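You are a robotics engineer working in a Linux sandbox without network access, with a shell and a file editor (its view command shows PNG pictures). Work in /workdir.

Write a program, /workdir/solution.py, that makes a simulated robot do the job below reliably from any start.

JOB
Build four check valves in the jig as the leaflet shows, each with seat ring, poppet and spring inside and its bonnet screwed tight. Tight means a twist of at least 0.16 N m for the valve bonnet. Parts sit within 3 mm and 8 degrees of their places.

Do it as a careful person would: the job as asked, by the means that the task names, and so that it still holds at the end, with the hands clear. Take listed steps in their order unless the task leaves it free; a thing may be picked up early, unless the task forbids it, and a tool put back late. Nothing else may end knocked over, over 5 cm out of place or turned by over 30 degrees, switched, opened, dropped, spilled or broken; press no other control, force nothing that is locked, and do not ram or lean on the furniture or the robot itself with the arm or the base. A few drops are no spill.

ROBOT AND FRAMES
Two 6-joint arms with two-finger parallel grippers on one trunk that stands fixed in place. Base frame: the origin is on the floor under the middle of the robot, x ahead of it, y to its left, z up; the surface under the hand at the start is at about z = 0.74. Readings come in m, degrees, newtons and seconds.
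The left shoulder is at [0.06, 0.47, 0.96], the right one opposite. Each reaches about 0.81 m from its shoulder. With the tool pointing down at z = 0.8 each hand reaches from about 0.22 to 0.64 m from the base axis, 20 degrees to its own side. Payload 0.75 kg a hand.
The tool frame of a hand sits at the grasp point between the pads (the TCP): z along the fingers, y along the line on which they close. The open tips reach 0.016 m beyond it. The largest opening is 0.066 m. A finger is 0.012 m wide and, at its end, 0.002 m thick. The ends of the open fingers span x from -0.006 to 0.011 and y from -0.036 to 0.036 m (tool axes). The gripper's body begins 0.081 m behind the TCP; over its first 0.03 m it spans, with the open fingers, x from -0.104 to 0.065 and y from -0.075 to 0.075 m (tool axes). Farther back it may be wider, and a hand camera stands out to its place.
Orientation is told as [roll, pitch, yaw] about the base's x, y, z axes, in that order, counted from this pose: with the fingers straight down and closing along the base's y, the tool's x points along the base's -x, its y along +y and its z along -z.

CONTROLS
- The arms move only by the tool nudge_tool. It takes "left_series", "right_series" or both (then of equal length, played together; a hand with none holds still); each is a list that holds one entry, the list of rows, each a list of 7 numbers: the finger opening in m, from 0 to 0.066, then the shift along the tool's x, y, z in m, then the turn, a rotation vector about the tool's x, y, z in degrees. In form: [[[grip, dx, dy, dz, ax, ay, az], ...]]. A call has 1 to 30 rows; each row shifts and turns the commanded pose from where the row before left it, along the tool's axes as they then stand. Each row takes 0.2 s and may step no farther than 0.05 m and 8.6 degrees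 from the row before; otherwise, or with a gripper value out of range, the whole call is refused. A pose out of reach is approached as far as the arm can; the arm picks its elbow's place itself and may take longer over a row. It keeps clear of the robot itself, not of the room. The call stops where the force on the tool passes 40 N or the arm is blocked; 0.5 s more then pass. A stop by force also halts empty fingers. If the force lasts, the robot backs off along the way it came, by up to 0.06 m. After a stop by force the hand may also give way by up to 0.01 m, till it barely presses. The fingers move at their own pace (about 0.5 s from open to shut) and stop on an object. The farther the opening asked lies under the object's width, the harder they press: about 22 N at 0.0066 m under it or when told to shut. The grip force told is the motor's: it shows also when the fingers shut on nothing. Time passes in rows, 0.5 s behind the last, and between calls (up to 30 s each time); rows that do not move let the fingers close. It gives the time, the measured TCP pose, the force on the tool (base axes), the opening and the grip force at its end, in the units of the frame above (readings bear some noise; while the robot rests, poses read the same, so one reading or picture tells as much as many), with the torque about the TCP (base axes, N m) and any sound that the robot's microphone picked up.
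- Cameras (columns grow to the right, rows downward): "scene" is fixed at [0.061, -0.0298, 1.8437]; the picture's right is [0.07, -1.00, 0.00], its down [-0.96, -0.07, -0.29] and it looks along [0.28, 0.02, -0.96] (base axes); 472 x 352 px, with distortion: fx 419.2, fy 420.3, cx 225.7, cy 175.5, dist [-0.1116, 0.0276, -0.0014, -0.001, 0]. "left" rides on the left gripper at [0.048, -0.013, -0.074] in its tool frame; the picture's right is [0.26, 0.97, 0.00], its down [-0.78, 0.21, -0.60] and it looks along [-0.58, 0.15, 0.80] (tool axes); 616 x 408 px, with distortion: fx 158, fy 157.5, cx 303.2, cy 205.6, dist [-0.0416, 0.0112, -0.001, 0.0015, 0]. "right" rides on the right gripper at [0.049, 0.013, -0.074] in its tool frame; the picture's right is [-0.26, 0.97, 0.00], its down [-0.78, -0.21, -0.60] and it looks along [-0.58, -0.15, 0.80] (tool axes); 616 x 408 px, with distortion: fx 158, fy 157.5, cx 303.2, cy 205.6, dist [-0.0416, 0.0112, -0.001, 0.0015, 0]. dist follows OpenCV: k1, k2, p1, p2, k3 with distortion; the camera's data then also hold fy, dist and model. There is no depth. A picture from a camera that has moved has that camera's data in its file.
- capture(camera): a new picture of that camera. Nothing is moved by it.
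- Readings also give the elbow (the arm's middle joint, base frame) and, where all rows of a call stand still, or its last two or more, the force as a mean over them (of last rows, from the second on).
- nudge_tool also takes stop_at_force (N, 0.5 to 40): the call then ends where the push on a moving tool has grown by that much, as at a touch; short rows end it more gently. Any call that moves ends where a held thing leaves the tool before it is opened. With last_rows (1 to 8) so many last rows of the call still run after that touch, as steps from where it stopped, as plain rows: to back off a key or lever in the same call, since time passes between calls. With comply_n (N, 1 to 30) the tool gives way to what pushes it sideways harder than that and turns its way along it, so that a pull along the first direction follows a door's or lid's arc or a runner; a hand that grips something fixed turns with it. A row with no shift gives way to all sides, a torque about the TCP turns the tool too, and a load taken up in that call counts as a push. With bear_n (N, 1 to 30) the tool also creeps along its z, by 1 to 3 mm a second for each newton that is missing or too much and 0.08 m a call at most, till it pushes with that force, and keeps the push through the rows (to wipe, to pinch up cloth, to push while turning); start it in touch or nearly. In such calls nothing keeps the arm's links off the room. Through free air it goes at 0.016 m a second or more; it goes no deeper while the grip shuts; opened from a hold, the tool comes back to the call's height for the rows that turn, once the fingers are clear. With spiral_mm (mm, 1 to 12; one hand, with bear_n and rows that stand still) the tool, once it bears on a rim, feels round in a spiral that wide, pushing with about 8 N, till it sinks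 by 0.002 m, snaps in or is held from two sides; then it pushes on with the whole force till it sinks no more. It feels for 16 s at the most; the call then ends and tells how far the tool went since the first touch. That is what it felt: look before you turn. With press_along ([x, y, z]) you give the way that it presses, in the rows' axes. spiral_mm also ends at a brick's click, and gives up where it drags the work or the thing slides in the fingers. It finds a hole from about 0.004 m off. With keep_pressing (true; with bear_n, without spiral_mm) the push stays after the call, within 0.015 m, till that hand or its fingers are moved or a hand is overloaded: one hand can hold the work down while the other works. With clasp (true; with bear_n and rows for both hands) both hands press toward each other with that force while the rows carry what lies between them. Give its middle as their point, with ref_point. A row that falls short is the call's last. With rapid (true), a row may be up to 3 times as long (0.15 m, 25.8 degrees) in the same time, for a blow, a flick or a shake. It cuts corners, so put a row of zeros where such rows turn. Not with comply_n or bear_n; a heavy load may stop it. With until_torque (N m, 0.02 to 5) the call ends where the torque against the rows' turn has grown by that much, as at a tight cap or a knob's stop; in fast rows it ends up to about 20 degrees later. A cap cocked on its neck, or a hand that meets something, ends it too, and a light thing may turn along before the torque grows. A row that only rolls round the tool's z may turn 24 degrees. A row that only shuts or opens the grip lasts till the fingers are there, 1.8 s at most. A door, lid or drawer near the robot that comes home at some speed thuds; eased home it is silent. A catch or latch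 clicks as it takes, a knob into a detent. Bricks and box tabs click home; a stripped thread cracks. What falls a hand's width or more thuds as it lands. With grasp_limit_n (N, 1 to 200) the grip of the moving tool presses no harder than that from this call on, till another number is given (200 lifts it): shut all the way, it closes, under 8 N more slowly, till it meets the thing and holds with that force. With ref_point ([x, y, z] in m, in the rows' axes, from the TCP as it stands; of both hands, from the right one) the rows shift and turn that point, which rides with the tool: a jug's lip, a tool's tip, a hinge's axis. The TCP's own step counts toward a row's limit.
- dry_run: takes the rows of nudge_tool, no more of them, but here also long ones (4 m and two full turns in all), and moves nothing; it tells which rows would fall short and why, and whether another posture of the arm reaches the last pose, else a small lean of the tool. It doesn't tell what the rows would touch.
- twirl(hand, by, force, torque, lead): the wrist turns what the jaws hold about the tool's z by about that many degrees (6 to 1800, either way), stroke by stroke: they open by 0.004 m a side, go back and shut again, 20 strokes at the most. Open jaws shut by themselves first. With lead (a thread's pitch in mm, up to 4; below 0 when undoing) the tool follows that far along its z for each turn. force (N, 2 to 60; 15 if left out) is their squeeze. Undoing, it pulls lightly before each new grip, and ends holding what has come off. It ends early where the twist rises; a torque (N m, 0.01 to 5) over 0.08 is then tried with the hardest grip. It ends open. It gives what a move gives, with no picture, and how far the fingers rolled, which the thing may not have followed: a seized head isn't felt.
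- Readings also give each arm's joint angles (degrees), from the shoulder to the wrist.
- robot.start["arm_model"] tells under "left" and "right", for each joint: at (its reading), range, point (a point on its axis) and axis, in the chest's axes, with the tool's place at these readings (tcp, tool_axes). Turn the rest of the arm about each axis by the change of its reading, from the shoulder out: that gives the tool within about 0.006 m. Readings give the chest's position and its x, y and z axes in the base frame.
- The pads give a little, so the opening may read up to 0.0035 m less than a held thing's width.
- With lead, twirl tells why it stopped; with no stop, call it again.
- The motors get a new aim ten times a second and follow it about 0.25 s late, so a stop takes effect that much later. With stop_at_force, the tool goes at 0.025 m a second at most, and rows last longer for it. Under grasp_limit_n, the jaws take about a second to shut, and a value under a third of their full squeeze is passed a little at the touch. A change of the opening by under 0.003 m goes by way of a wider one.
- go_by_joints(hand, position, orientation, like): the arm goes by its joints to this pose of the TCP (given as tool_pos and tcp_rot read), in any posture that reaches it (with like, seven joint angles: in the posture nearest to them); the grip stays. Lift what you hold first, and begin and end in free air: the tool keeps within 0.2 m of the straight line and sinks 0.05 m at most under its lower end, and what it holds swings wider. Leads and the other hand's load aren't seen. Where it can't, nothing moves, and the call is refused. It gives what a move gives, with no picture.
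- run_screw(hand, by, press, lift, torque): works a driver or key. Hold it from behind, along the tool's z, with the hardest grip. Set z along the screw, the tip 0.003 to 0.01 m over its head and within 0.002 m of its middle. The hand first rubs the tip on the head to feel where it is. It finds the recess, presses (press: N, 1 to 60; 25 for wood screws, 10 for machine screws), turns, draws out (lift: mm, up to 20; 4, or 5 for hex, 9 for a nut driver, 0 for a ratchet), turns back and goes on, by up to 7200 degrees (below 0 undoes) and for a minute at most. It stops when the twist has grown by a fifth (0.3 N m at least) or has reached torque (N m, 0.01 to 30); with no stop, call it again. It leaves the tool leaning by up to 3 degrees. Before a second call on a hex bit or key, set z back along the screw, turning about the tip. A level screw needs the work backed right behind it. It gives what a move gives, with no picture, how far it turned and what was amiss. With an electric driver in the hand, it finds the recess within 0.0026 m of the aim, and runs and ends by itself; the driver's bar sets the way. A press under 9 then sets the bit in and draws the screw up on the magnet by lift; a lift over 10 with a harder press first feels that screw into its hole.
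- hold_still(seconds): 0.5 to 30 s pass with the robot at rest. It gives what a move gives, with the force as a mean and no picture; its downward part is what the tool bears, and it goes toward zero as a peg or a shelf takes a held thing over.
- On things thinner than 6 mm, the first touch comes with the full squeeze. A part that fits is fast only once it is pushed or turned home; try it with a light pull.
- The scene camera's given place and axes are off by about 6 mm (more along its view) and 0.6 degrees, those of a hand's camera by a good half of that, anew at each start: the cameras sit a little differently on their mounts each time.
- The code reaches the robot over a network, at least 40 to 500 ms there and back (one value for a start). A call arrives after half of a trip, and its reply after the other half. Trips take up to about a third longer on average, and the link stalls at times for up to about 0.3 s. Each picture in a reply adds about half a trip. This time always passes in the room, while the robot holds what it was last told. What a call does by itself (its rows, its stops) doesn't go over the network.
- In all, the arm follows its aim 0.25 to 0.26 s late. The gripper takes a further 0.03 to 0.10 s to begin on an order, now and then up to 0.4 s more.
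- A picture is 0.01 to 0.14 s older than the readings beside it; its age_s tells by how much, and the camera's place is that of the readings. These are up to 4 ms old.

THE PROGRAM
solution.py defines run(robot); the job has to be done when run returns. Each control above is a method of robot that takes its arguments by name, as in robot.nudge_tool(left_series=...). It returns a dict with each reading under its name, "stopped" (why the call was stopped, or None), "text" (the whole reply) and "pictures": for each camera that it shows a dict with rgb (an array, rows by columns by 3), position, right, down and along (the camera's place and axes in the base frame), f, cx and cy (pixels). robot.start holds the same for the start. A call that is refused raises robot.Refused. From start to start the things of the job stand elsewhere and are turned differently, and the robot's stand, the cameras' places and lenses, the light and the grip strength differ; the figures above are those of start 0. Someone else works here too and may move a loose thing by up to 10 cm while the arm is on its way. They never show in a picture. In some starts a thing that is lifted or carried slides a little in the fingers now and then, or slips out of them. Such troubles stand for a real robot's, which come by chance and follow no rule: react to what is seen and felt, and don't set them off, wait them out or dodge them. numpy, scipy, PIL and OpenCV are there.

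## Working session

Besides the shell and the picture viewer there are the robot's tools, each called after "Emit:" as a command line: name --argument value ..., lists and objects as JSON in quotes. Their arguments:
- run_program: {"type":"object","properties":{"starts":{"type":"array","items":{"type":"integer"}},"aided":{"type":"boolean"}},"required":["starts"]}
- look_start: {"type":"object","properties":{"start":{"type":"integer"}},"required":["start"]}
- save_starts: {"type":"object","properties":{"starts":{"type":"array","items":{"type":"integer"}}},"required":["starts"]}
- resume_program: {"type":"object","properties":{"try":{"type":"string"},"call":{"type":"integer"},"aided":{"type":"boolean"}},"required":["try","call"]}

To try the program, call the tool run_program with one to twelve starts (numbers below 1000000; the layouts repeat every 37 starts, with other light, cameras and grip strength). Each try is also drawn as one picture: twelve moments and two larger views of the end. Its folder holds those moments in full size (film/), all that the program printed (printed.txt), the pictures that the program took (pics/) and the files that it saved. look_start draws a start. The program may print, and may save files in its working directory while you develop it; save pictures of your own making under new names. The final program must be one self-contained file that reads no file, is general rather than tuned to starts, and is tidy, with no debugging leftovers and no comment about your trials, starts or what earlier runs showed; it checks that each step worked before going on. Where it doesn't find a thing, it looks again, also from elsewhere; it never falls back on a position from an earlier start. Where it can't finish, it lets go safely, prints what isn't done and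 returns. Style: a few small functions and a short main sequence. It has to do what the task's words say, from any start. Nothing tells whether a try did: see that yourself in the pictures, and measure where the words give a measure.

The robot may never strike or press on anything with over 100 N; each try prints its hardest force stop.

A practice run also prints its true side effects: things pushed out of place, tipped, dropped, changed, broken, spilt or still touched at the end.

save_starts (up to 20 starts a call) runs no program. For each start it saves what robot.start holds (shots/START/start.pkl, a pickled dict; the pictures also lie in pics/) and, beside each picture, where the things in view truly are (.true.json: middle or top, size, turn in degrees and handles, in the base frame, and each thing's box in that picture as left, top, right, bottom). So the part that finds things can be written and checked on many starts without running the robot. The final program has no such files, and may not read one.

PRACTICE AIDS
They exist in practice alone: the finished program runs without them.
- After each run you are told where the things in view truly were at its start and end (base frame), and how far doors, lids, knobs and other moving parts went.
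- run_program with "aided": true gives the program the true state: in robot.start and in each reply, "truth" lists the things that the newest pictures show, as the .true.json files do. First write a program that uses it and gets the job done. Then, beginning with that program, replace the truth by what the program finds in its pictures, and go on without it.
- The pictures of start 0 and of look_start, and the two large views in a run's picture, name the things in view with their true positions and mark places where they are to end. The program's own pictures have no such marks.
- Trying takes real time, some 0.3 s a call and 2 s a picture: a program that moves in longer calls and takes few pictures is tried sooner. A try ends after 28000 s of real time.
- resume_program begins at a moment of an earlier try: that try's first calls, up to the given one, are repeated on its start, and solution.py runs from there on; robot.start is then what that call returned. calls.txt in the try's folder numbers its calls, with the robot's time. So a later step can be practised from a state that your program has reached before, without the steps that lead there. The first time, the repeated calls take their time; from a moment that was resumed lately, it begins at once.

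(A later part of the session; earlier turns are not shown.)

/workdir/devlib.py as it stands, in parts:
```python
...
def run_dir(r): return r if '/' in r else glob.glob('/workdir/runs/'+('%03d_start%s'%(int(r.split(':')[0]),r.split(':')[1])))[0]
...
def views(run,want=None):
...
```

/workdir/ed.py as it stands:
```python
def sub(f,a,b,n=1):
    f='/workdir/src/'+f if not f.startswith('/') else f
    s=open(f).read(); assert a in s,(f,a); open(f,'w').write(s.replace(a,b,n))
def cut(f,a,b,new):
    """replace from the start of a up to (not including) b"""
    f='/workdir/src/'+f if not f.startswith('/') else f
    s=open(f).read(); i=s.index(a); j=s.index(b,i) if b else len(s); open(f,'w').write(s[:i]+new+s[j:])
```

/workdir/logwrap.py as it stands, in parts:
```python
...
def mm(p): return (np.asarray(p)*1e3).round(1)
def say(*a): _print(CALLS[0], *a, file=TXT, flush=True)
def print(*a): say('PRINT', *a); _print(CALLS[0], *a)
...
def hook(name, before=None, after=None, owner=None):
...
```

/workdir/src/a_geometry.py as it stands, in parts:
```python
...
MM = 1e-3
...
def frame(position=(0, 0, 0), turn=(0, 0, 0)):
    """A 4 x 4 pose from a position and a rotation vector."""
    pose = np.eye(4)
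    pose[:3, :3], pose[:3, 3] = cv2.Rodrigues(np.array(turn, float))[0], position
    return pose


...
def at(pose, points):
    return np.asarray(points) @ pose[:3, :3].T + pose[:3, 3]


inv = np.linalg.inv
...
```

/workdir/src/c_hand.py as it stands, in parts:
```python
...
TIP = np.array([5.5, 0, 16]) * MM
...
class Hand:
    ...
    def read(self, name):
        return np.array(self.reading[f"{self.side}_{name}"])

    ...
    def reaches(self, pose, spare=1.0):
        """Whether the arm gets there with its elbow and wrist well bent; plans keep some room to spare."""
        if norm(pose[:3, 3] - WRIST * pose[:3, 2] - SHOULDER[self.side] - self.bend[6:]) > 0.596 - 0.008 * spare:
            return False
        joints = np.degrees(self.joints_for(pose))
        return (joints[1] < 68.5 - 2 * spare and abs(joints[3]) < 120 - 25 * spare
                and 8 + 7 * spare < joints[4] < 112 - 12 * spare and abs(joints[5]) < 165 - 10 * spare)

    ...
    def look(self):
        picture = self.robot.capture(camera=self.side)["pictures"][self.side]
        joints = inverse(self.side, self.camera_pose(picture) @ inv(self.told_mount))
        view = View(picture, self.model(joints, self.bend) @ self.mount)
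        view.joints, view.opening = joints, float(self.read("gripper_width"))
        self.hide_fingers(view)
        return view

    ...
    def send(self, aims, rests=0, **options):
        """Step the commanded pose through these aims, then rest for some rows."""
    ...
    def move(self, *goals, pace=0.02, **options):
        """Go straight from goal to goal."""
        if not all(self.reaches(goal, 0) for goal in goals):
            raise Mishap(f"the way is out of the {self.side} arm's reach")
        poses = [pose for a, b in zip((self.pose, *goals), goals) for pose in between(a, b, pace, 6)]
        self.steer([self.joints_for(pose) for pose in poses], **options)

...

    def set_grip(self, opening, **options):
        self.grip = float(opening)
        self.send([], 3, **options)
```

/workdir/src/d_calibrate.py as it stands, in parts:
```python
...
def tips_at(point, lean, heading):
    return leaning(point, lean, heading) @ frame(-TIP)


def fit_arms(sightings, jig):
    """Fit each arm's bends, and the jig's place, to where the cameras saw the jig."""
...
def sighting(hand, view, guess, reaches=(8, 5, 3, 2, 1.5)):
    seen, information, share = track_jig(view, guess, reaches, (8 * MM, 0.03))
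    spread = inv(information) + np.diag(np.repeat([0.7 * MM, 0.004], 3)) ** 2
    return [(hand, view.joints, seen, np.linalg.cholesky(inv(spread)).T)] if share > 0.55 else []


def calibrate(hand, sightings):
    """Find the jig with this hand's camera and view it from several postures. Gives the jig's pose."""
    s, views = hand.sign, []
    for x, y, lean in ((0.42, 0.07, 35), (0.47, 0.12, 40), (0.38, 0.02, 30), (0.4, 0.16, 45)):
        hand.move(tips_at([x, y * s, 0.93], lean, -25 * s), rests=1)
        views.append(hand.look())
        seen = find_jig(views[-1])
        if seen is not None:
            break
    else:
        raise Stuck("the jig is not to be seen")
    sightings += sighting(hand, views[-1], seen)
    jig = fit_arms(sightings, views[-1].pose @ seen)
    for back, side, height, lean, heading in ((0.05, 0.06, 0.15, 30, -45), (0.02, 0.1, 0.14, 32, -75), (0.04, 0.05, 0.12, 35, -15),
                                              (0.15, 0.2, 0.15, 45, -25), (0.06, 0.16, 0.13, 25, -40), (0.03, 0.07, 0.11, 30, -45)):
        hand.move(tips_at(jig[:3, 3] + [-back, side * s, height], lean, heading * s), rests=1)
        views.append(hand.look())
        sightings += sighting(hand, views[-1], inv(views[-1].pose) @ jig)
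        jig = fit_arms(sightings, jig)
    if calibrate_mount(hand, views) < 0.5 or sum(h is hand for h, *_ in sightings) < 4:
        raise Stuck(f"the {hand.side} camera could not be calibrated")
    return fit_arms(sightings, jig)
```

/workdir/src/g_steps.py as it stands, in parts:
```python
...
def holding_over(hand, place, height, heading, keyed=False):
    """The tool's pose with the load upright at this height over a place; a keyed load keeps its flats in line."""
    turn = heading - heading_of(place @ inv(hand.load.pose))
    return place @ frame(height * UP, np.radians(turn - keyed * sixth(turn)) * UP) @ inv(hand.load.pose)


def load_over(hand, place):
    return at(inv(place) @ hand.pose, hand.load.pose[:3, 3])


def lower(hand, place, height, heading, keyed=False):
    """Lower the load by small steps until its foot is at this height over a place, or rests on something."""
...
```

```bash
cd /workdir && cat src/g_steps.py
```

```text
# ---------------------------------------------------------------- looking round and planning

def set_up(hands):
    """Calibrate both arms at the jig."""
    sightings = []
    for hand in hands:
        hand.jump(rest_pose(hand))
    for hand in hands:
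        jig = calibrate(hand, sightings)
        hand.move(rest_pose(hand), pace=0.04)
    return Bench(hands, jig)


def survey(bench):
    """Look over the whole bench with both hands and list the loose parts anew; look from elsewhere if some are short."""
    found = []
    for ahead, aside in ((0, 0), (-0.05, 0.09), (0.02, -0.07)):
        for hand in bench.hands:
            bench.travel(hand, rest_pose(hand))
            hand.grip = 0
            for x, y, lean, heading in ((0.33, 0.36, 8, 0), (0.33, 0.1, 8, -10), (0.48, 0.1, 25, -20), (0.47, 0.36, 15, 0), (0.6, 0.36, 24, 0)):
                hand.move(tips_at([x + ahead, (y + aside) * hand.sign, 0.94], lean, heading * hand.sign), rests=1, pace=0.03)
                found += detect(hand.look())
        bench.loose = []
        bench.notice(apart(found))
        if all(bench.missing(kind) <= 0 for kind in KINDS):
            return


def search(bench, hand, point):
    """Look from close by for a part that has come to lie near a point, and then everywhere."""
    hand.grip = 0
    for ahead, aside in ((0, 0), (-0.07, 0.05), (-0.04, -0.08), (0.05, 0)):
        spot = np.array([np.clip(point[0] + ahead, 0.28, bench.jig[0, 3] + 0.08), point[1] + aside, TABLE + 0.14])
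        poses = [pose for pose in (tips_at(spot, lean, bearing(hand, spot)) for lean in LEANS) if hand.reaches(pose)]
        if poses and any(bench.missing(kind) > 0 for kind in KINDS):
            bench.travel(hand, poses[0])
            bench.notice(detect(hand.look()))
    if any(bench.missing(kind) > 0 for kind in KINDS):
        survey(bench)


def free_spot(bench, hand, lean):
    """A roomy place on the table where this hand can stand a part, as near as may be to the front of the jig."""
    spots = table_grid((0.29, -0.4), (bench.jig[0, 3] + 0.04, 0.4), TABLE)[::8, ::8].reshape(-1, 3)
    room = bench.gaps(spots, bench.blocks())[0].min(1)
    for k in np.argsort(0.15 * norm(spots - [0.38, 0, TABLE], axis=1) - np.minimum(room, 0.045)):
        if hand.reaches(tips_at(spots[k] + 0.01 * UP, lean, bearing(hand, spots[k])), 1.5):
            break
    return frame(spots[k])


def plan(bench, parts, n=None):
    """The least awkward way to bring one of these parts to nest n, or else to a free spot.

    Gives hand, part, lean, the heading to take it, the place and the heading to put it; or None."""
    options = []
    for hand, lean in itertools.product(bench.hands, LEANS):
        put = None
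        for part in parts:
            kind = part.kind
            take = bench.costs(hand, part.grip_point, lean, kind.opening, [part])
            if np.isfinite(take).any() and put is None:
                place = free_spot(bench, hand, lean) if n is None else bench.nests[n] @ frame(kind.release * UP)
                put = bench.costs(hand, at(place, kind.grip_height * UP), lean, kind.opening, () if n is None else bench.valves[n])
            if put is not None:
                cost = take[:, None] + put + lean / (7 if kind is RING else 15) + np.abs(HEADINGS[:, None] - HEADINGS) / 200
                if kind is BODY and n is not None:
                    cost[np.abs(sixth(HEADINGS[:, None] - yaw_of(part.pose) - HEADINGS + yaw_of(place))) > 2.5] = np.inf
                if kind is BONNET:
                    cost[np.abs(sixth(HEADINGS - yaw_of(part.pose) + 30)) > 2.5] = np.inf
                i, j = np.unravel_index(cost.argmin(), cost.shape)
                options.append((cost[i, j], hand, part, lean, HEADINGS[i], place, HEADINGS[j]))
    cost, *best = min(options, key=first, default=[np.inf])
    return best if np.isfinite(cost) else None


# ---------------------------------------------------------------- taking a part and setting it down

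SLIDES = (0, 0), (0, 0), (-10, 1)


def sight_loose(view, part, doubt):
    """Refine a standing part's pose, given its doubt in mm."""
    pose, share = track(view, part.kind, part.pose, [doubt, doubt, min(doubt, 3), 0, 0, 2 * doubt * part.kind.six_sided])
    if share < (0.3 if part.kind is SPRING else 0.45):
        raise Mishap(f"the {part.kind.name} is no longer where it was")
    part.pose = pose


def pick(bench, hand, part, lean, heading):
    """Close in on a part by sight, grip it, and see how it sits in the fingers."""
    kind, hand.grip = part.kind, part.kind.opening
    bench.travel(hand, tips_at(part.pose[:3, 3] + (kind.height + 0.04) * UP, lean, heading))
    view = hand.look()
    found = detect(view)
    bench.loose.remove(part)
    bench.notice([row for row in found if norm(row[2][:2, 3] - part.pose[:2, 3]) > 20 * MM and row[0] > 0.84 or row[1] is not kind])
    part.pose = next((pose for _, its_kind, pose in found if its_kind is kind and norm(pose[:2, 3] - part.pose[:2, 3]) < 20 * MM), part.pose)
    sight_loose(view, part, 4)
    heading += sixth(yaw_of(part.pose) + 30 - heading) * (kind is BONNET)
    if np.isinf(bench.costs(hand, part.grip_point, lean, hand.grip - 4 * MM, ())[np.abs(HEADINGS - heading) < 7]).all():
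        bench.loose.append(part)
        raise Mishap(f"there is no longer room to grip the {kind.name} from this side")
    hand.move(tips_at(part.pose[:3, 3] + (kind.height + 0.012) * UP, lean, heading), rests=1)
    sight_loose(hand.look(), part, 2)
    for _ in range(3):
        hand.settle(tips_at(part.grip_point, lean, heading), 1.3 * MM, (0.6 if kind is RING else 1.2) * MM, 10)
        sight_loose(hand.look(), part, 1)
        if (np.abs(at(hand.pose, TIP) - part.grip_point) < np.array([1.6, 1.6, 1 if kind is RING else 2]) * MM).all():
            break
    hand.set_grip(0)
    if abs(hand.read("gripper_width") - kind.grip_width) > 2.5 * MM:
        raise Mishap(f"the {kind.name} was not gripped")
    hand.load, hand.origin = Part(kind, inv(hand.pose) @ part.pose), (frame(part.pose[:3, 3]), heading)
    hand.load.pose[1, 3] -= hand.load.grip_point[1]
    sight_load(hand, hand.look(), shifts=((-3.5, 3.5), (-1, 1), (0, 0)))


def sight_load(hand, view, covers=(), shifts=((0, 0),) * 3):
    """Refine the load's pose, trying shifts within these bounds (mm out, aside and up); then hide it in the view."""
    kind, tool = hand.load.kind, view.pose @ inv(hand.mount)
    if hand.read("gripper_width") < 4 * MM:
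        raise Mishap(f"the {kind.name} has slipped out")
    shifts = at(frame(turn=np.radians(heading_of(tool)) * UP), box_points(*shifts, 0.4))
    pose = best_shifted(view, kind, tool @ hand.load.pose, shifts)
    pose, share = track(view, kind, pose, [0.7, 0.7, 0.7, 2, 2, 3 * kind.six_sided], covers)
    hand.load.pose = inv(tool) @ pose
    view.hide(at(pose, kind.shape.points))
    return share


def holding_over(hand, place, height, heading, keyed=False):
    """The tool's pose with the load upright at this height over a place; a keyed load keeps its flats in line."""
    turn = heading - heading_of(place @ inv(hand.load.pose))
    return place @ frame(height * UP, np.radians(turn - keyed * sixth(turn)) * UP) @ inv(hand.load.pose)


def load_over(hand, place):
    return at(inv(place) @ hand.pose, hand.load.pose[:3, 3])


def lower(hand, place, height, heading, keyed=False):
    """Lower the load by small steps until its foot is at this height over a place, or rests on something."""
    stalls = 0
    for _ in range(20):
        before = load_over(hand, place)[2]
        if before < height + 0.7 * MM or stalls == 3:
            break
        hand.move(holding_over(hand, place, max(before - (3 + stalls) * MM, height - MM), heading, keyed), learn=0)
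        stalls = stalls + 1 if before - load_over(hand, place)[2] < 0.6 * MM else 0


def let_go(hand):
    kind, hand.load = hand.load.kind, None
    hand.set_grip(kind.opening)
    hand.rise(kind.height - kind.grip_height + 0.03)


def set_down(bench, hand, place, heading):
    """Stand the load on the table."""
    bench.travel(hand, holding_over(hand, place, 14 * MM, heading))
    sight_load(hand, hand.look(), shifts=SLIDES)
    lower(hand, place, -MM, heading)
    bench.loose.append(Part(hand.load.kind, frame(place[:3, 3], np.radians(yaw_of(hand.pose @ hand.load.pose)) * UP)))
    let_go(hand)


# ---------------------------------------------------------------- putting a part in its valve

def covers_of(bench, n, count=None):
    return [(NEST, bench.nests[n])] + [(part.kind.shape, part.pose) for part in bench.valves[n][:count]]


def look_at_jig(bench, hand):
    """Take a picture, and correct the arm's readings by where it shows the jig."""
    view = hand.look()
    plain = view.hidden.copy()
    for part in bench.parts:
        view.hide(at(part.pose, part.kind.shape.points))
    if hand.load:
        view.hide(at(hand.load.pose, hand.load.kind.shape.points), inv(hand.mount))
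    seen, _, share = track_jig(view, inv(view.pose) @ bench.jig, (5, 3, 2, 1.5))
    if share < 0.45:
        raise Mishap("the jig is not where it was")
    hand.offset = bench.jig @ inv(view.pose @ seen) @ hand.offset
    view.pose, view.hidden = bench.jig @ inv(seen), plain
    return view


def sight_target(bench, hand, n, slid=False):
    """Look at the load and at what it is to go in or on. Gives the pose, on the nest's floor, to centre it on."""
    view, place = look_at_jig(bench, hand), bench.nests[n].copy()
    if sight_load(hand, view, covers_of(bench, n), SLIDES if slid else ((0, 0),) * 3) < 0.3 and slid:
        raise Mishap(f"the {hand.load.kind.name} is not seen in the fingers")
    if bench.valves[n]:
        index = 2 if hand.load.kind is SPRING else 0
        guide = bench.valves[n][index]
        pose, share = track(view, guide.kind, guide.pose, [1, 1, 0.5, 0, 0, 2 * guide.kind.six_sided], covers_of(bench, n, index))
        place[:2, 3] = (pose if share > 0.35 else guide.pose)[:2, 3]
    return place


def insert(bench, hand, n, heading):
    """Carry the load to a nest, feel it in, and let go once it is seen to be inside."""
    kind, keyed = hand.load.kind, hand.load.kind is BODY
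    bench.travel(hand, holding_over(hand, bench.nests[n], kind.entry + 14 * MM, heading, keyed))
    place = sight_target(bench, hand, n, slid=True)
    for _ in range(6):
        hand.move(holding_over(hand, place, kind.entry + 5 * MM, heading, keyed), rests=1)
        place = sight_target(bench, hand, n)
        hand.settle(holding_over(hand, place, kind.entry + 2.5 * MM, heading, keyed), 0.6 * MM, 1.5 * MM, 10)
        lower(hand, place, kind.release, heading, keyed)
        miss = load_over(hand, sight_target(bench, hand, n))
        if miss[2] < (kind.entry + kind.release) / 2 + MM and norm(miss[:2]) < 2.2 * MM:
            return let_go(hand)
    raise Mishap(f"the {kind.name} does not go in")


def confirm(bench, hand, kind, n):
    """See that a part rests in its place."""
    view, place = look_at_jig(bench, hand), bench.nests[n] @ frame(kind.seat * UP)
    pose, share = max((track(view, kind, place @ frame(turn=yaw * UP), [1, 1, 2, 0, 0, 6 * kind.six_sided], covers_of(bench, n))[::-1]
                       for yaw in np.radians(range(0, 60 if kind is BONNET else 1, 15))), key=first)[::-1]
    bench.valves[n].append(Part(kind, pose))


def recover(bench):
    """Get the hands into free air and empty, and find whatever has gone astray."""
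    for hand in bench.hands:
        width = hand.read("gripper_width")
        if width < 4 * MM:
            hand.load = None
        elif hand.grip == 0 and not hand.load:
            hand.set_grip(min(OPEN, width + 14 * MM))
        if hand.adrift or hand.pose[2, 3] < TABLE + 0.1:
            hand.rise(0.03)
        if hand.load:
            set_down(bench, hand, *hand.origin)
    hand = min(bench.hands, key=lambda hand: hand.pose[2, 3])
    search(bench, hand, at(hand.pose, TIP))


def persist(bench, step, *details):
    """Do a step, and after a mishap clear up and begin it again."""
    for attempt in range(12):
        try:
            if attempt:
                recover(bench)
            return step(bench, *details)
        except Mishap as mishap:
            trouble = mishap
            print("trying again:", mishap)
    raise Stuck(str(trouble))


def move_aside(bench, parts):
    """Stand one of these parts on a free spot. False if there is no way to."""
    way = plan(bench, parts)
    if way:
        hand, part, lean, take, place, put = way
        pick(bench, hand, part, lean, take)
        set_down(bench, hand, place, put)
    return bool(way)


def clear_behind_jig(bench):
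    """Fetch the parts from between the jig and the leaflet, where built valves would bar the way."""
    for _ in range(8):
        behind = [part for part in bench.loose if (np.abs(at(inv(bench.station), part.pose[:3, 3])[:2] - (0.1, 0)) < (0.06, 0.135)).all()]
        if not any(move_aside(bench, [part]) for part in behind):
            return


def fit(bench, kind, n):
    """Bring a part of this kind into valve n, by way of a free spot if no one hand reaches both."""
    for turn in range(1, 6):
        way = plan(bench, bench.of_kind(kind), n)
        if way:
            hand, part, lean, take, _, put = way
            pick(bench, hand, part, lean, take)
            insert(bench, hand, n, put)
            return confirm(bench, hand, kind, n)
        if turn == 3 or not move_aside(bench, bench.of_kind(kind)):
            survey(bench)
    raise Stuck(f"no {kind.name} is to be found within reach")


# ---------------------------------------------------------------- screwing a bonnet tight

WIDE, TIGHT_HEIGHT, TIGHT_TWIST = 0.05, 28 * MM, 0.35


def plan_strokes(bench, n):
    """The hand, lean and middle heading with most room for strokes of a sixth of a turn."""
    options = []
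    for hand in bench.hands:
        for lean in LEANS:
            costs = bench.costs(hand, at(bench.nests[n], 44 * MM * UP), lean, WIDE, bench.valves[n])
            worst = np.max([np.roll(costs, k) for k in range(-6, 7)], 0) + lean / 15
            options.append((worst.min(), hand, lean, HEADINGS[worst.argmin()]))
    cost, *best = min(options, key=first)
    if np.isinf(cost):
        raise Stuck("there is no room to turn the bonnet")
    return best


def twist(hand):
    return hand.read("moment") @ hand.pose[:3, 2]


def screw(bench, n):
    """Turn a bonnet clockwise stroke by stroke until it is felt to be tight and seen to be down."""
    hand, lean, middle = plan_strokes(bench, n)
    bonnet = bench.valves[n][-1]

    def arc(start, end, height=44 * MM):
        return [tips_at(np.r_[bonnet.pose[:2, 3], PLATE + height], lean, heading)
                for heading in np.linspace(start, end, 2 + int(abs(end - start) / 5))]

    def sight():
        bench.valves[n].pop()
        confirm(bench, hand, BONNET, n)
        bonnet.pose = bench.valves[n][-1].pose

    hand.grip = WIDE
    bench.travel(hand, arc(middle, middle, 0.095)[0])
    sight()
    start = middle + sixth(yaw_of(bonnet.pose) + 30 - middle)
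    hand.move(*arc(middle, start, 0.085))
    for stroke in range(30):
        hand.settle(arc(start, start)[0], MM, MM, 4)
        if stroke % 6 == 0:
            look_at_jig(bench, hand)
            hand.settle(arc(start, start)[0], MM, MM, 4)
        hand.set_grip(0)
        try:
            hand.move(*arc(start, middle - 30)[1:], learn=0.3, rests=2, until_torque=0.25)
        except Stopped:
            pivot = frame(bonnet.pose[:3, 3] + hand.aim[:3, 3] - hand.pose[:3, 3])
            for _ in range(3):
                if twist(hand) > -TIGHT_TWIST:
                    hand.send([pivot @ frame(turn=np.radians(-3) * UP) @ inv(pivot) @ hand.aim], rests=3)
        felt = -twist(hand)
        hand.set_grip(WIDE)
        if felt > TIGHT_TWIST or hand.adrift:
            break
        start = middle + 30
        hand.move(*arc(middle - 30, start)[1:])
    hand.rise(0.05)
    sight()
    if felt < TIGHT_TWIST or bonnet.pose[2, 3] > PLATE + TIGHT_HEIGHT + 1.5 * MM:
        raise Mishap("the bonnet is not yet tight")


def run(robot):
    bench = set_up([Hand(robot, side) for side in SHOULDER])
    survey(bench)
    order = np.argsort([abs(nest[1, 3]) for nest in bench.nests])
    try:
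        persist(bench, clear_behind_jig)
        for kind in KINDS:
            for n in order:
                persist(bench, fit, kind, n)
                if kind is BONNET:
                    persist(bench, screw, n)
    except Stuck as reason:
        print("not done:", reason)
    persist(bench, recover)
    for hand in bench.hands:
        bench.travel(hand, rest_pose(hand))
```

```bash
cd /workdir && cat logwrap.py devlib.py show.py ed.py
```

```text
import pickle, base64, io, sys, time, traceback
np.set_printoptions(precision=4, suppress=True, linewidth=200)
LOG = []; CALLS = [globals().get('BASE', 0)]; TXT = open('log.txt', 'w'); RB = []; _print = print
def mm(p): return (np.asarray(p)*1e3).round(1)
def say(*a): _print(CALLS[0], *a, file=TXT, flush=True)
def print(*a): say('PRINT', *a); _print(CALLS[0], *a)
def note(*a): LOG.append(('note', {}, {'note': a}))
class Logged:
    def __init__(s, r):
        s.r = r; s.start = r.start; s.Refused = r.Refused; LOG.append(('start', {}, r.start)); s.truth = r.start.get('truth'); RB.append(s)
    def __getattr__(s, n):
        def f(**k):
            r = getattr(s.r, n)(**k); CALLS[0] += 1; keep = dict(r, call=CALLS[0]); s.truth = r.get('truth', s.truth)
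            keep['pictures'] = {c: dict(p, rgb=cv2.imencode('.png', p['rgb'])[1]) for c, p in r.get('pictures', {}).items()}
            LOG.append((n, k, keep))
            odd = [l for l in r['text'].split('\n') if not l.startswith(('left', 'right', 'chest', 'time', 'truth', 'stops so', 'stopped'))] if n != 'capture' else []
            if odd or r['stopped']: say('   !', n, r['stopped'], str(odd)[:300])
            return r
        return f
def tr(name, p):
    T = [t for t in RB[0].truth or [] if name in t['name']]
    if not T: return ''
    t = min(T, key=lambda t: norm(np.array(t['centre'])-p))
    return 'T%s z%s tilt %s yaw %s' % (mm(np.array(t['centre'][:2])-p[:2]), mm(np.array(t['foot_top_z'])-PLATE), t['tilt'], t['yaw'])
def checkpoint(name, B, *more):
    keep = [(h.robot, h.reading) for h in B.hands]
    for h in B.hands: h.robot = h.reading = None
    class P(pickle.Pickler):
        def persistent_id(s, o): return o.name if isinstance(o, Kind) else '#'+o.__name__ if isinstance(o, type) and globals().get(o.__name__) is o and 'scipy' not in o.__module__ else None
    f = io.BytesIO(); P(f).dump((B, *more)); note('checkpoint', name, CALLS[0], f.getvalue())
    for h, k in zip(B.hands, keep): h.robot, h.reading = k
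def restore(robot):
    class U(pickle.Unpickler):
        def persistent_load(s, o): return globals()[o[1:]] if o[0]=='#' else [k for k in KINDS if k.name == o][0]
    x = U(io.BytesIO(base64.b64decode(STATE))).load()
    for h in x[0].hands: h.robot, h.reading = robot, robot.start; h.__dict__.setdefault('posture', [50, 15, 0, 80, 0, 84, 50])
    return x
def hook(name, before=None, after=None, owner=None):
    f = getattr(owner, name) if owner else globals().get(name)
    if f is None: return
    def g(*a, **k):
        if before: before(*a, **k)
        r = f(*a, **k)
        if after: after(r, *a, **k)
        return r
    if owner: setattr(owner, name, g)
    else: globals()[name] = g
def _desc(p): return '%s yaw %.1f tilt %.1f' % (mm(p[:3,3]), yaw_of(p), np.degrees(np.arccos(min(1, p[2,2]))))
LAST = {}
def _tracked(r, view, kind, pose, *a, **k): note('fit', kind.name, inv(view.pose)@r[0], r[1]); LAST['share'] = r[1]
hook('track', after=_tracked)
hook('track_jig', after=lambda r, *a, **k: (note('jig', r[0], r[2]), LAST.update(jig=r[2])))
hook('look', after=lambda v, h: note('view', h.side, v.pose, h.mount, v.opening), owner=Hand)
hook('survey', after=lambda r, B, *a: say('survey', [(p.kind.name, *mm(p.pose[:2,3]).round().astype(int).tolist()) for p in B.loose], [sum(p.kind is k for p in B.loose) for k in KINDS]))
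hook('pick', lambda B, h, p, *a: say(' pick', p.kind.name, h.side, a, _desc(p.pose)),
     lambda r, B, h, p, *a: say('   gripped', mm(h.read('gripper_width')), h.read('grasp_force'), mm(p.grip_point-TIP)))
hook('sight_loose', after=lambda r, v, p, *a: say('   loose', _desc(p.pose), '%.2f' % LAST['share'], tr(p.kind.name, p.pose[:3,3])))
def _load0(h, *a, **k): LAST['load'] = h.load.pose.copy()
def _load1(r, h, *a, **k):
    d = vector(inv(LAST['load'])@h.load.pose); w = h.pose@h.load.pose
    say('   load', mm(h.load.grip_point-TIP), 'change', mm(d[:3]), np.degrees(d[3:]).round(1), '%.2f' % r, 'w', mm(h.read('gripper_width')), tr(h.load.kind.name, w[:3,3]))
hook('sight_load', _load0, _load1)
hook('sight_target', after=lambda r, B, h, n, *a, **k: say('   target', mm(r[:2,3]-B.nests[n][:2,3]), '%.2f' % LAST['share'], 'jig %.2f' % LAST['jig'], 'off', mm(at(h.offset, r[:3,3])-r[:3,3]), 'AT', mm(load_over(h, r))))
hook('insert', lambda B, h, n, hd: say(' insert', n, hd))
hook('set_down', lambda B, h, p, *a: say(' set_down', mm(p[:3,3]), a))
hook('lower', lambda h, p, *a: say('   lower from', mm(load_over(h, p))), lambda r, h, p, *a: say('   lowered to', mm(load_over(h, p)), h.read('force')))
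hook('confirm', after=lambda r, B, h, k, n: say('   CONFIRM', k.name, n, _desc(inv(B.nests[n])@B.valves[n][-1].pose), '%.2f' % LAST['share'], tr(k.name, B.nests[n][:3,3]+.03*UP)))
hook('plan_strokes', after=lambda r, B, n: say(' strokes', n, r[0].side, r[1:]))
hook('twist', after=lambda r, h: say('   twist %.2f' % r, 'w', mm(h.read('gripper_width')), 'hd %.1f' % heading_of(h.pose)))
DONE = []
_persist = persist
def persist(B, step, *d):
    key = ' '.join([step.__name__]+[getattr(x, 'name', str(x)) for x in d])
    if globals().get('SKIP') and not DONE and key != SKIP: return
    DONE.append(key); say('STEP', key, 't=%.0f' % max(h.reading['time_s'] for h in B.hands)); checkpoint(key, B)
    return _persist(B, step, *d)
if globals().get('SKIP'):
    set_up = lambda hands: restore(RB[0])[0]
    _survey = survey
    def survey(B, *a):
        if DONE: _survey(B, *a)
    _init = Hand.__init__
    Hand.__init__ = lambda s, *a: None
_run = run
def run(robot):
    t = time.time()
    try: _run(Logged(robot))
    except Exception:
        say(traceback.format_exc()); raise
    finally:
        pickle.dump(LOG, open('log.pkl', 'wb')); say('END real %.0f s' % (time.time()-t))
import glob,pickle,json,sys,time
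for _f in sorted(glob.glob('/workdir/src/[a-y]_*.py')): exec(compile(open(_f).read(),_f,'exec'))
np.set_printoptions(precision=4,suppress=True,linewidth=200)
def mm(p): return (np.asarray(p)*1e3).round(1)
def save(n,im): cv2.imwrite(n,np.clip(im[...,::-1] if im.ndim==3 else im,0,255).astype(np.uint8))
def draw(view,items,sc=3,crop=None,gamma=1,r=4):
    rgb=view.rgb if crop is None else cv2.getRectSubPix(view.rgb,(crop[2],crop[3]),(crop[0]+(crop[2]-1)/2,crop[1]+(crop[3]-1)/2))
    o=np.array([0,0] if crop is None else crop[:2])
    im=np.clip(cv2.resize(255*(rgb/255)**gamma,None,fx=sc,fy=sc,interpolation=cv2.INTER_CUBIC),0,255).astype(np.uint8)
    for uv,col in items:
        for p in np.reshape(uv,(-1,2)):
            if np.abs(p).max()<2000: cv2.circle(im,tuple(np.round(((p-o+.5)*sc-.5)*4).astype(int).tolist()),r,col,-1,cv2.LINE_AA,2)
    return im
def tile(ims,n):
    h=max(i.shape[0] for i in ims); w=max(i.shape[1] for i in ims)
    ims=[np.pad(i,((0,h-i.shape[0]),(0,w-i.shape[1]),(0,0))) for i in ims]; ims+=[ims[0]*0]*(-len(ims)%n)
    return np.vstack([np.hstack(ims[i:i+n]) for i in range(0,len(ims),n)])
def label(im,t):
    im=np.ascontiguousarray(im); cv2.putText(im,t,(3,13),0,.45,(0,0,0),3); cv2.putText(im,t,(3,13),0,.45,(255,255,0),1); return im
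KN={k.name:k for k in KINDS}
class Fake:
    def __init__(s,start): s.start=start
def run_dir(r): return r if '/' in r else glob.glob('/workdir/runs/'+('%03d_start%s'%(int(r.split(':')[0]),r.split(':')[1])))[0]
_C={}
def load_log(run):
    run=run_dir(run)
    if run not in _C: _C.clear(); _C[run]=pickle.load(open(run+'/log.pkl','rb'))
    return _C[run]
def views(run,want=None):
    L=load_log(run); reading=None
    for i,(n,k,r) in enumerate(L):
        if 'left_tool_pos' in r: reading=r
        if n=='capture' and (want is None or r['call'] in want):
            ns=[]
            for m,_,q in L[i+1:i+200]:
                if m!='note': break
                ns.append(q['note'])
            p=r['pictures'][k['camera']]; vn=[x for x in ns if x[0]=='view']
            if not vn: continue
            _,side,pose,mount,opening=vn[0]; v=View(dict(p,rgb=cv2.imdecode(p['rgb'],1)),pose); v.picture=p
            v.side,v.mount,v.opening,v.notes,v.call,v.truth,v.reading=side,mount,opening,ns,r['call'],r.get('truth'),reading
            Hand.hide_fingers(v,v); yield v
def overlay(v):
    it=[]; best={}
    for n in v.notes:
        if n[0]=='fit' and (n[1] not in best or n[3]>best[n[1]][3]-.03): best[n[1]]=n
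        if n[0]=='jig': it.append((v.pixel(jig_edges(v,n[1])[:,:3],n[1]),(0,0,255)))
    for n in best.values():
        e,o=KN[n[1]].shape.seen_from(inv(n[2])[:3,3]); it.append((v.pixel(e[:,:3],n[2]),(255,0,0)))
    return it
def state(run,key=None):
    import io
    class U(pickle.Unpickler):
        def persistent_load(s,o): return globals()[o[1:]] if o[0]=='#' else KN[o]
    c=[r['note'] for n,k,r in load_log(run) if n=='note' and r['note'][0]=='checkpoint' and key in (None,r['note'][1])][0]
    B=U(io.BytesIO(c[3])).load()[0]; rd=[r for n,k,r in load_log(run) if r.get('call',0)<=c[2] and 'left_tool_pos' in r][-1]
    for h in B.hands: h.reading=rd
    return B
from devlib import *
# show.py RUN:START mode calls...   mode f full, c crop at the fingers; o adds the fits
mode=sys.argv[2]; want=set()
for a in sys.argv[3:]: want|=set(range(int(a.split('-')[0]),int(a.split('-')[-1])+1))
ims=[]
for v in views(sys.argv[1],want):
    it=overlay(v) if 'o' in mode else []
    if 'f' in mode: im=draw(v,it,1,r=2)
    else:
        u=v.pixel(TIP,inv(v.mount)); im=draw(v,it,2.2,(int(u[0])-55,int(u[1])-90,110,150),r=3)
    ims.append(label(im,'%d %s'%(v.call,' '.join('%.2f'%n[-1] for n in v.notes if n[0] in('fit','jig'))[:30])))
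save('v/a.png',tile(ims,min(len(ims),2 if 'f' in mode else 6)))
def sub(f,a,b,n=1):
    f='/workdir/src/'+f if not f.startswith('/') else f
    s=open(f).read(); assert a in s,(f,a); open(f,'w').write(s.replace(a,b,n))
def cut(f,a,b,new):
    """replace from the start of a up to (not including) b"""
    f='/workdir/src/'+f if not f.startswith('/') else f
    s=open(f).read(); i=s.index(a); j=s.index(b,i) if b else len(s); open(f,'w').write(s[:i]+new+s[j:])
```

```bash
cd /workdir && grep -n "STEP" runs/024_start7/log.txt | head -20; sed -n '/STEP fit body 0/,/STEP fit body 3/p' runs/024_start7/log.txt | cut -c1-190 | head -90
```

```text
2:58 STEP fit body 2 t=105
42:124 STEP fit body 1 t=201
70:172 STEP fit body 3 t=273
86:194 STEP fit body 0 t=308
167:475 STEP fit seat ring 2 t=715
197:543 STEP fit seat ring 1 t=816
213:575 STEP fit seat ring 3 t=863
229:606 STEP fit seat ring 0 t=907
246:672 STEP fit poppet 2 t=1001
264:710 STEP fit poppet 1 t=1064
280:738 STEP fit poppet 3 t=1108
296:768 STEP fit poppet 0 t=1157
313:826 STEP fit spring 2 t=1241
348:924 STEP fit spring 1 t=1411
403:1073 STEP fit spring 3 t=1700
194 STEP fit body 0 t=308
194  pick body left (40, np.int64(-15)) [412.2 144.7 742. ] yaw 20.0 tilt 0.0
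197    loose [413.  144.  739.5] yaw 35.9 tilt 0.0 0.76 T[-2. -9.] z[-12.  28.] tilt 0 yaw 95.0
199    loose [413.1 144.5 739.2] yaw 35.6 tilt 0.0 0.75 T[-2.1 -9.5] z[-12.  28.] tilt 0 yaw 95.0
203    loose [413.  144.6 739.6] yaw 35.5 tilt 0.0 0.73 T[-2.  -9.6] z[-12.  28.] tilt 0 yaw 95.0
204    gripped 28.9 33.0 [-0.2  0.   0.1]
204  insert 0 -65
209    load [ 0.9  0.2 -0.5] change [-0.8  1.3 -0.3] [ 0.9  0.4 -0.8] 0.76 w 28.9 T[ -6.3 -11.3] z[21. 63.] tilt 1 yaw 29.0
209    target [0. 0.] 0.70 jig 0.88 off [-0.   1.6 -0.2] AT [ 3.5 -0.1 21. ]
211    load [ 1.   0.1 -0.7] change [-0.3  0.1  0.1] [-0.1  0.1 -0.1] 0.77 w 28.9 T[ -5.8 -11.1] z[15. 56.] tilt 0 yaw 30.0
211    target [0. 0.] 0.71 jig 0.83 off [-0.2  1.7 -0.1] AT [ 0.3  0.5 15.1]
213    lower from [ 0.3  0.  11.6]
217    lowered to [-2.3 -1.9  9.4] [ 8.7 -6.6  4.4]
218    load [ 1.1  0.1 -0.9] change [-0.1  0.1  0.1] [ 0.  -0.1  0.1] 0.73 w 28.8 T[ -5.9 -10.7] z[10. 50.] tilt 0 yaw 30.0
218    target [0. 0.] 0.67 jig 0.76 off [-0.6  1.7 -0.1] AT [-2.2 -1.5  9.5]
220    load [ 1.1  0.1 -1. ] change [-0.1  0.1 -0. ] [ 0.2  0.1 -0.3] 0.78 w 28.8 T[ -6.1 -11.2] z[19. 59.] tilt 0 yaw 30.0
220    target [0. 0.] 0.72 jig 0.91 off [-0.4  1.8 -0.3] AT [-1.6 -1.8 18.6]
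224    lower from [-0.5  0.2 13.7]
229    lowered to [-1.2 -0.8  9.3] [-20.9  23.6   8.4]
230    load [ 1.3  0.2 -1.2] change [-0.6  0.9  0.1] [ 1.5  1.6 -1.2] 0.74 w 28.7 T[ -6.3 -12.4] z[ 9. 51.] tilt 3 yaw 28.0
230    target [0. 0.] 0.68 jig 0.81 off [-0.1  1.5 -0.1] AT [-0.4 -1.   9.5]
232    load [ 1.3  0.2 -1.3] change [-0.4  0.4  0.1] [ 1.   0.7 -0.7] 0.78 w 28.7 T[ -6.5 -12.1] z[13. 54.] tilt 2 yaw 29.0
232    target [0. 0.] 0.72 jig 0.82 off [-0.1  1.5 -0.4] AT [ 1.3  1.8 13.5]
236    lower from [-0.1 -0.1 12.4]
240    lowered to [-2.2 -1.1  9.2] [ 8.3 -8.   4.4]
241    load [ 1.3  0.1 -1.4] change [-0.  -0.   0.1] [ 0.  -0.1 -0.1] 0.71 w 28.7 T[ -6.5 -11.5] z[10. 50.] tilt 0 yaw 30.0
241    target [0. 0.] 0.65 jig 0.71 off [-0.1  1.4 -0.1] AT [-2.3 -1.1  9.6]
243    load [ 1.4  0.1 -1.5] change [-0.1  0.2  0. ] [ 0.2 -0.  -0. ] 0.78 w 28.7 T[ -6.1 -11.6] z[16. 56.] tilt 0 yaw 30.0
243    target [0. 0.] 0.72 jig 0.78 off [-0.3  1.4 -0.5] AT [-0.2  0.2 15.7]
248    lower from [-0.2 -0.3 13.1]
253    lowered to [-1.3 -0.4  9.3] [-12.9  15.4   9.1]
254    load [ 1.4  0.1 -1.5] change [-0.1  0.2 -0. ] [0.5 0.3 0.1] 0.73 w 28.6 T[ -5.6 -11.1] z[10. 50.] tilt 1 yaw 30.0
254    target [0. 0.] 0.67 jig 0.77 off [-0.4  1.6  0. ] AT [-0.8 -0.3  9.7]
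256    load [ 1.4  0.  -1.6] change [-0.1  0.1  0. ] [ 0.3  0.  -0.3] 0.78 w 28.6 T[ -6.  -11.3] z[13. 53.] tilt 1 yaw 29.0
256    target [0. 0.] 0.72 jig 0.78 off [-0.2  1.3 -0.2] AT [ 0.5 -0.7 12.7]
261    lower from [-0.5  0.1 14.2]
267    lowered to [-0.7  0.1  8.9] [-11.9  15.5   9.4]
268    load [ 1.4  0.1 -1.6] change [-0.1  0.  -0. ] [0.  0.3 0.1] 0.74 w 28.6 T[ -6.3 -11.6] z[ 9. 50.] tilt 1 yaw 30.0
268    target [0. 0.] 0.68 jig 0.83 off [-0.   1.6  0.1] AT [-0.3  0.   9.2]
270    load [ 1.4  0.2 -1.6] change [-0.1  0.1 -0. ] [ 0.1  0.3 -0.2] 0.77 w 28.6 T[ -6.3 -11.7] z[13. 54.] tilt 1 yaw 29.0
270    target [0. 0.] 0.71 jig 0.77 off [-0.2  1.5 -0.4] AT [ 0.9  1.  12.7]
273    lower from [-0.4 -0.4 14.1]
278    lowered to [-1.5 -1.9  9.7] [-8.5  8.7  5.8]
279    load [ 1.4  0.2 -1.7] change [-0.1  0.1  0.1] [ 0.1  0.1 -0.4] 0.74 w 28.6 T[ -6.3 -11.3] z[10. 50.] tilt 0 yaw 30.0
279    target [0. 0.] 0.68 jig 0.67 off [-0.1  1.3 -0.3] AT [-1.5 -1.9  9.9]
279 PRINT trying again: the body does not go in
280  set_down [340.  10. 740.] (np.float64(-58.67130713219583),)
284    load [ 1.5  0.1 -1.8] change [-0.2  0.1  0.1] [ 0.   0.3 -0.4] 0.80 w 28.6 T[-2.7 -8.6] z[-2. 39.] tilt 2 yaw 46.0
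284    lower from [-4.3  1.6  9.9]
287    lowered to [-3.7 -2.2 -0.7] [-2.4  5.1  7.2]
289  pick body right (10, np.int64(60)) [340.  10. 740.] yaw -12.8 tilt 0.0
294    ! nudge_tool stopped in row 4 (right hand): the force on the tool passed its limit at 40 N (the readings are from after the stop) (hand on the other arm); the commanded pose is now th
294 PRINT trying again: stopped in row 4 (right hand): the force on the tool passed its limit at 40 N (the readings are from after the stop) (hand on the other arm); the commanded pose is no
296  pick body right (10, np.int64(60)) [340.  10. 740.] yaw -12.8 tilt 0.0
301 PRINT trying again: the body is no longer where it was
335 survey [('seat ring', 400, -386), ('seat ring', 325, -205), ('seat ring', 411, -118), ('seat ring', 304, -50), ('poppet', 362, -275), ('spring', 298, -123), ('poppet', 616, -315), ('spri
349    ! nudge_tool None ['the left forearm leant on something, up to 6 N']
351    ! nudge_tool None ['the left forearm leant on something, up to 4 N']
352    ! nudge_tool None ['the left forearm leant on something, up to 12 N']
374 survey [('seat ring', 324, -205), ('seat ring', 398, -387), ('seat ring', 304, -49), ('seat ring', 410, -119), ('poppet', 616, -315), ('poppet', 529, -283), ('poppet', 362, -273), ('spri
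374  pick body right (10, np.int64(55)) [336.8   4.6 742. ] yaw 40.0 tilt 0.0
384    loose [337.    5.1 740.2] yaw 47.3 tilt 0.0 0.71 T[-4.  -6.1] z[-12.  28.] tilt 0 yaw 46.0
386    loose [337.1   5.3 739.8] yaw 46.5 tilt 0.0 0.79 T[-4.1 -6.3] z[-12.  28.] tilt 0 yaw 46.0
392    ! nudge_tool stopped in row 6 (right hand): the force on the tool passed its limit at 40 N (the readings are from after the stop); the commanded pose is now the measured one []
392 PRINT trying again: stopped in row 6 (right hand): the force on the tool passed its limit at 40 N (the readings are from after the stop); the commanded pose is now the measured one
436 survey [('seat ring', 324, -207), ('seat ring', 400, -386), ('seat ring', 411, -118), ('seat ring', 296, -48), ('spring', 356, -323), ('poppet', 362, -274), ('spring', 278, 11), ('spring
436  pick body right (10, np.int64(55)) [336.5   3.  742. ] yaw 30.0 tilt 0.0
446    loose [336.7   5.6 740. ] yaw 47.8 tilt 0.0 0.72 T[-3.7 -6.6] z[-12.  28.] tilt 0 yaw 46.0
448    loose [337.4   5.7 739.8] yaw 47.3 tilt 0.0 0.71 T[-4.4 -6.7] z[-12.  28.] tilt 0 yaw 46.0
450    loose [337.3   5.6 739.8] yaw 47.5 tilt 0.0 0.64 T[-4.3 -6.6] z[-12.  28.] tilt 0 yaw 46.0
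451    gripped 29.0 33.0 [ 0.2 -0.  -0.9]
451  insert 0 55
461    load [-0.1 -0.2 -0.9] change [ 0.5 -0.4  0.1] [-0.7 -0.4 -0.9] 0.76 w 29.0 T[ -7.6 -10. ] z[23. 63.] tilt 0 yaw 29.0
461    target [0. 0.] 0.70 jig 0.90 off [ 0.2 -0.1  0.7] AT [ 0.2  0.8 24.2]
463    load [-0.2 -0.2 -0.8] change [ 0.1  0.1 -0.1] [ 0.  -0.1 -0. ] 0.70 w 29.0 T[-7.7 -9.9] z[13. 54.] tilt 1 yaw 30.0
463    target [0. 0.] 0.64 jig 0.87 off [ 0.1 -0.1  0.2] AT [ 0.1 -1.3 14.7]
464    lower from [ 0.5  0.2 13.4]
471    lowered to [0.1 0.3 1.2] [-6.1 -4.9  7.3]
472    load [-0.3 -0.2 -0.8] change [ 0.  -0.  -0.1] [-0.1  0.1 -0.1] 0.61 w 29.0 T[-7.  -9.9] z[ 0. 40.] tilt 1 yaw 30.0
472    target [0. 0.] 0.55 jig 0.88 off [ 0.  -0.1  0.1] AT [0.  0.3 1.1]
475    CONFIRM body 0 [ 0.1  0.1 -0.1] yaw 0.0 tilt 0.0 0.62 T[-7.3 -9.8] z[ 0. 40.] tilt 0 yaw 30.0
475 STEP fit seat ring 2 t=715
475  pick seat ring left (10, np.int64(-60)) [295.8 -48.5 742. ] yaw 0.0 tilt 0.0
481 PRINT trying again: the seat ring is no longer where it was
481  pick seat ring right (25, np.int64(-10)) [ 400. -386.  742.] yaw 0.0 tilt 0.0
490    loose [ 401.  -387.2  740.8] yaw 0.0 tilt 0.0 0.79 T[-15.   -6.8] z[-12.  -4.] tilt 0 yaw -132.0
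492    loose [ 401.7 -386.9  740.7] yaw 0.0 tilt 0.0 0.72 T[-15.7  -7.1] z[-12.  -4.] tilt 0 yaw -132.0
495    loose [ 401.8 -386.8  740.4] yaw 0.0 tilt 0.0 0.64 T[-15.8  -7.2] z[-12.  -4.] tilt 0 yaw -132.0
496    gripped 19.2 33.1 [-0.4 -0.  -0. ]
496  insert 2 45
```

View /workdir/start0/pics/000_scene.png

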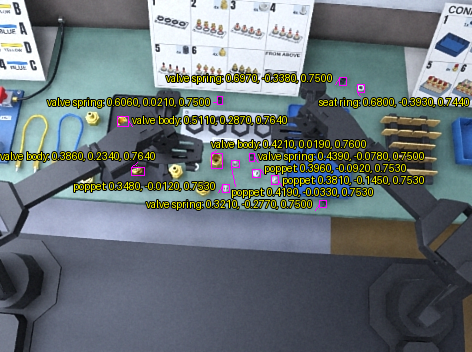

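```bash
cd /workdir && ls runs/024_start7 runs/024_start7/pics | head -30; du -sh runs/024_start7/*; head -12 runs/024_start7/calls.txt | cut -c1-200; grep -c capture runs/024_start7/calls.txt; ls runs/024_start7/pics | wc -l; tail -3 runs/024_start2/log.txt | cut -c1-200; grep STEP runs/024_start2/log.txt
```

```text
runs/024_start7:
calls.txt
film
film.png
log.pkl
log.txt
pics
printed.txt
solution.py

runs/024_start7/pics:
000_left.json
000_left.png
000_right.json
000_right.png
000_scene.json
000_scene.png
005_left.json
005_left.png
007_left.json
007_left.png
010_left.json
010_left.png
012_left.json
012_left.png
015_left.json
015_left.png
017_left.json
017_left.png
020_left.json
32K	runs/024_start7/calls.txt
2.6M	runs/024_start7/film
1.5M	runs/024_start7/film.png
101M	runs/024_start7/log.pkl
44K	runs/024_start7/log.txt
93M	runs/024_start7/pics
4.0K	runs/024_start7/printed.txt
60K	runs/024_start7/solution.py
1 1.5 s go_by_joints
2 3.2 s go_by_joints
3 7.6 s nudge_tool
4 7.7 s capture
5 10.2 s nudge_tool
6 10.3 s capture
7 13.2 s nudge_tool
8 13.4 s capture
9 17.1 s nudge_tool
10 17.2 s capture
11 20.9 s nudge_tool
12 21.0 s capture
294
594
667 PRINT not done: no spring is to be found within reach
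667 STEP recover t=1079
673 END real 1385 s
58 STEP fit body 2 t=101
91 STEP fit body 1 t=154
118 STEP fit body 3 t=192
147 STEP fit body 0 t=234
177 STEP fit seat ring 2 t=280
203 STEP fit seat ring 1 t=318
234 STEP fit seat ring 3 t=373
259 STEP fit seat ring 0 t=415
287 STEP fit poppet 2 t=461
311 STEP fit poppet 1 t=497
337 STEP fit poppet 3 t=533
366 STEP fit poppet 0 t=576
392 STEP fit spring 2 t=618
425 STEP fit spring 1 t=666
451 STEP fit spring 3 t=705
501 STEP fit spring 0 t=780
667 STEP recover t=1079
```

```bash
cd /workdir && python - <<'E'
from devlib import *
v=next(views('24:7',{6}))
im=cv2.imread('runs/024_start7/pics/007_left.png')[...,::-1]
print(np.abs(im-v.rgb).max())
from ed import *
sub('/workdir/logwrap.py',"rgb=cv2.imencode('.png', p['rgb'])[1])","rgb=None)")
sub('/workdir/devlib.py',"rgb=cv2.imdecode(p['rgb'],1))","rgb=cv2.imdecode(p['rgb'],1) if p['rgb'] is not None else cv2.imread('%s/pics/%03d_%s.png'%(run_dir(run),r['call']+1,side))[...,::-1].copy())")
sub('d_calibrate.py','''        hand.move(tips_at(jig[:3, 3] + [-back, side * s, height], lean, heading * s), rests=1)
        views.append(hand.look())
        sightings += sighting(hand, views[-1], inv(views[-1].pose) @ jig)
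        jig = fit_arms(sightings, jig)
''','''        pose = tips_at(jig[:3, 3] + [-back, side * s, height], lean, heading * s)
        while not hand.reaches(pose, 0.3):
            pose = frame([-0.01, 0.01 * s, 0]) @ pose
        hand.move(pose, rests=1)
        views.append(hand.look())
        sightings += sighting(hand, views[-1], inv(views[-1].pose) @ jig)
        jig = fit_arms(sightings, jig)
''')
sub('c_hand.py','''    def set_grip(''','''    def wiggle(self, radius):
        """Go once round a small level circle, keeping up the downward push."""
        angles = np.linspace(0, 2.5 * np.pi, 11)
        self.send([frame(radius * np.array([np.cos(a), np.sin(a), 0])) @ self.aim for a in angles] + [self.aim])

    def set_grip(''')
cut('g_steps.py','def lower(','def let_go','''def lower(hand, place, height, heading, keyed=False, wiggle=0):
    """Lower the load by small steps until its foot is at this height over a place, or rests on something."""
    stalls = 0
    for _ in range(20):
        before = load_over(hand, place)[2]
        if before < height + 0.7 * MM or stalls == 3:
            break
        hand.move(holding_over(hand, place, max(before - (3 + stalls) * MM, height - MM), heading, keyed), learn=0)
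        if wiggle and stalls and before - load_over(hand, place)[2] < 0.6 * MM:
            hand.wiggle(wiggle + stalls * MM)
        stalls = stalls + 1 if before - load_over(hand, place)[2] < 0.6 * MM else 0


''')
sub('g_steps.py','lower(hand, place, kind.release, heading, keyed)','lower(hand, place, kind.release, heading, keyed, 3 * MM)')
sub('/workdir/logwrap.py',"hook('confirm'","hook('wiggle', after=lambda r, h, *a: say('     wiggled', a, mm(at(h.pose, TIP)), h.read('force')), before=lambda h, *a: say('     wiggle', mm(at(h.pose, TIP)), h.read('force')), owner=Hand)\nhook('confirm'")
E
grep -n "pick body\|insert" runs/024_start7/log.txt | head -8; sed -n '/STEP fit body 2/,/STEP fit body 1/p' runs/024_start7/log.txt | grep -v "load\|loose" | cut -c1-150
```

```text
0.0
3:58  pick body left (10, np.int64(-35)) [348.2 285.5 742. ] yaw 40.0 tilt 0.0
8:68  insert 2 -45
43:124  pick body left (25, np.int64(-35)) [519.8 304.2 742. ] yaw 40.0 tilt 0.0
48:132  insert 1 -45
71:172  pick body left (10, np.int64(-75)) [310.  141.1 742. ] yaw 40.0 tilt 0.0
76:180  insert 3 -25
87:194  pick body left (40, np.int64(-15)) [412.2 144.7 742. ] yaw 20.0 tilt 0.0
92:204  insert 0 -65
58 STEP fit body 2 t=105
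58  pick body left (10, np.int64(-35)) [348.2 285.5 742. ] yaw 40.0 tilt 0.0
68    gripped 29.1 33.0 [-0.  -0.  -1.8]
68  insert 2 -45
73    target [0. 0.] 0.68 jig 0.88 off [0.2 0.1 0.9] AT [ 0.  -1.5 27. ]
75    target [0. 0.] 0.66 jig 0.85 off [0.3 0.1 0.8] AT [ 0.6 -0.6 13.7]
76    lower from [ 0.5  0.3 11.9]
81    lowered to [-0.4  0.2  6.8] [-11.   11.7  10.9]
82    target [0. 0.] 0.63 jig 0.88 off [0.1 0.  1.2] AT [-0.4  0.4  7.3]
84    target [0. 0.] 0.67 jig 0.89 off [0.3 0.2 0.6] AT [ 1.4  1.4 14.3]
85    lower from [ 0.4 -0.1 11.7]
91    lowered to [-0.2  0.1  7.1] [ 2.8 -3.  12.5]
92    target [0. 0.] 0.64 jig 0.88 off [-0.1  0.1  1. ] AT [-0.2  0.5  7.6]
94    target [0. 0.] 0.63 jig 0.84 off [0.1 0.1 0.7] AT [-0.9 -0.6 15.9]
96    lower from [-0.   0.3 12.7]
101    lowered to [-0.4  0.1  7.8] [-22.   23.5   8.4]
102    target [0. 0.] 0.64 jig 0.90 off [-0.1  0.1  1.2] AT [-0.4  0.3  8.4]
104    target [0. 0.] 0.62 jig 0.84 off [0.1 0.4 0.3] AT [ 0.2 -0.4 13.7]
105    lower from [ 0.2  0.4 12.8]
111    lowered to [-0.3 -0.3  7.5] [ 7.1 -8.7 11.6]
112    target [0. 0.] 0.63 jig 0.86 off [-0.1  0.1  0.9] AT [-0.6 -0.1  8.1]
114    target [0. 0.] 0.65 jig 0.87 off [ 0.2 -0.1  0.8] AT [ 0.4 -0.8 15.3]
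116    lower from [ 0.2  0.3 12.2]
120    lowered to [0.5 0.4 0.5] [ 1.4 -0.8  4. ]
121    target [0. 0.] 0.55 jig 0.86 off [ 0.3 -0.   0.6] AT [0.5 0.2 0.2]
124    CONFIRM body 2 [-0.1 -0.3 -0.2] yaw -0.2 tilt 0.0 0.51 T[-5.  -9.8] z[ 0. 40.] tilt 0 yaw -90.0
124 STEP fit body 1 t=201
```

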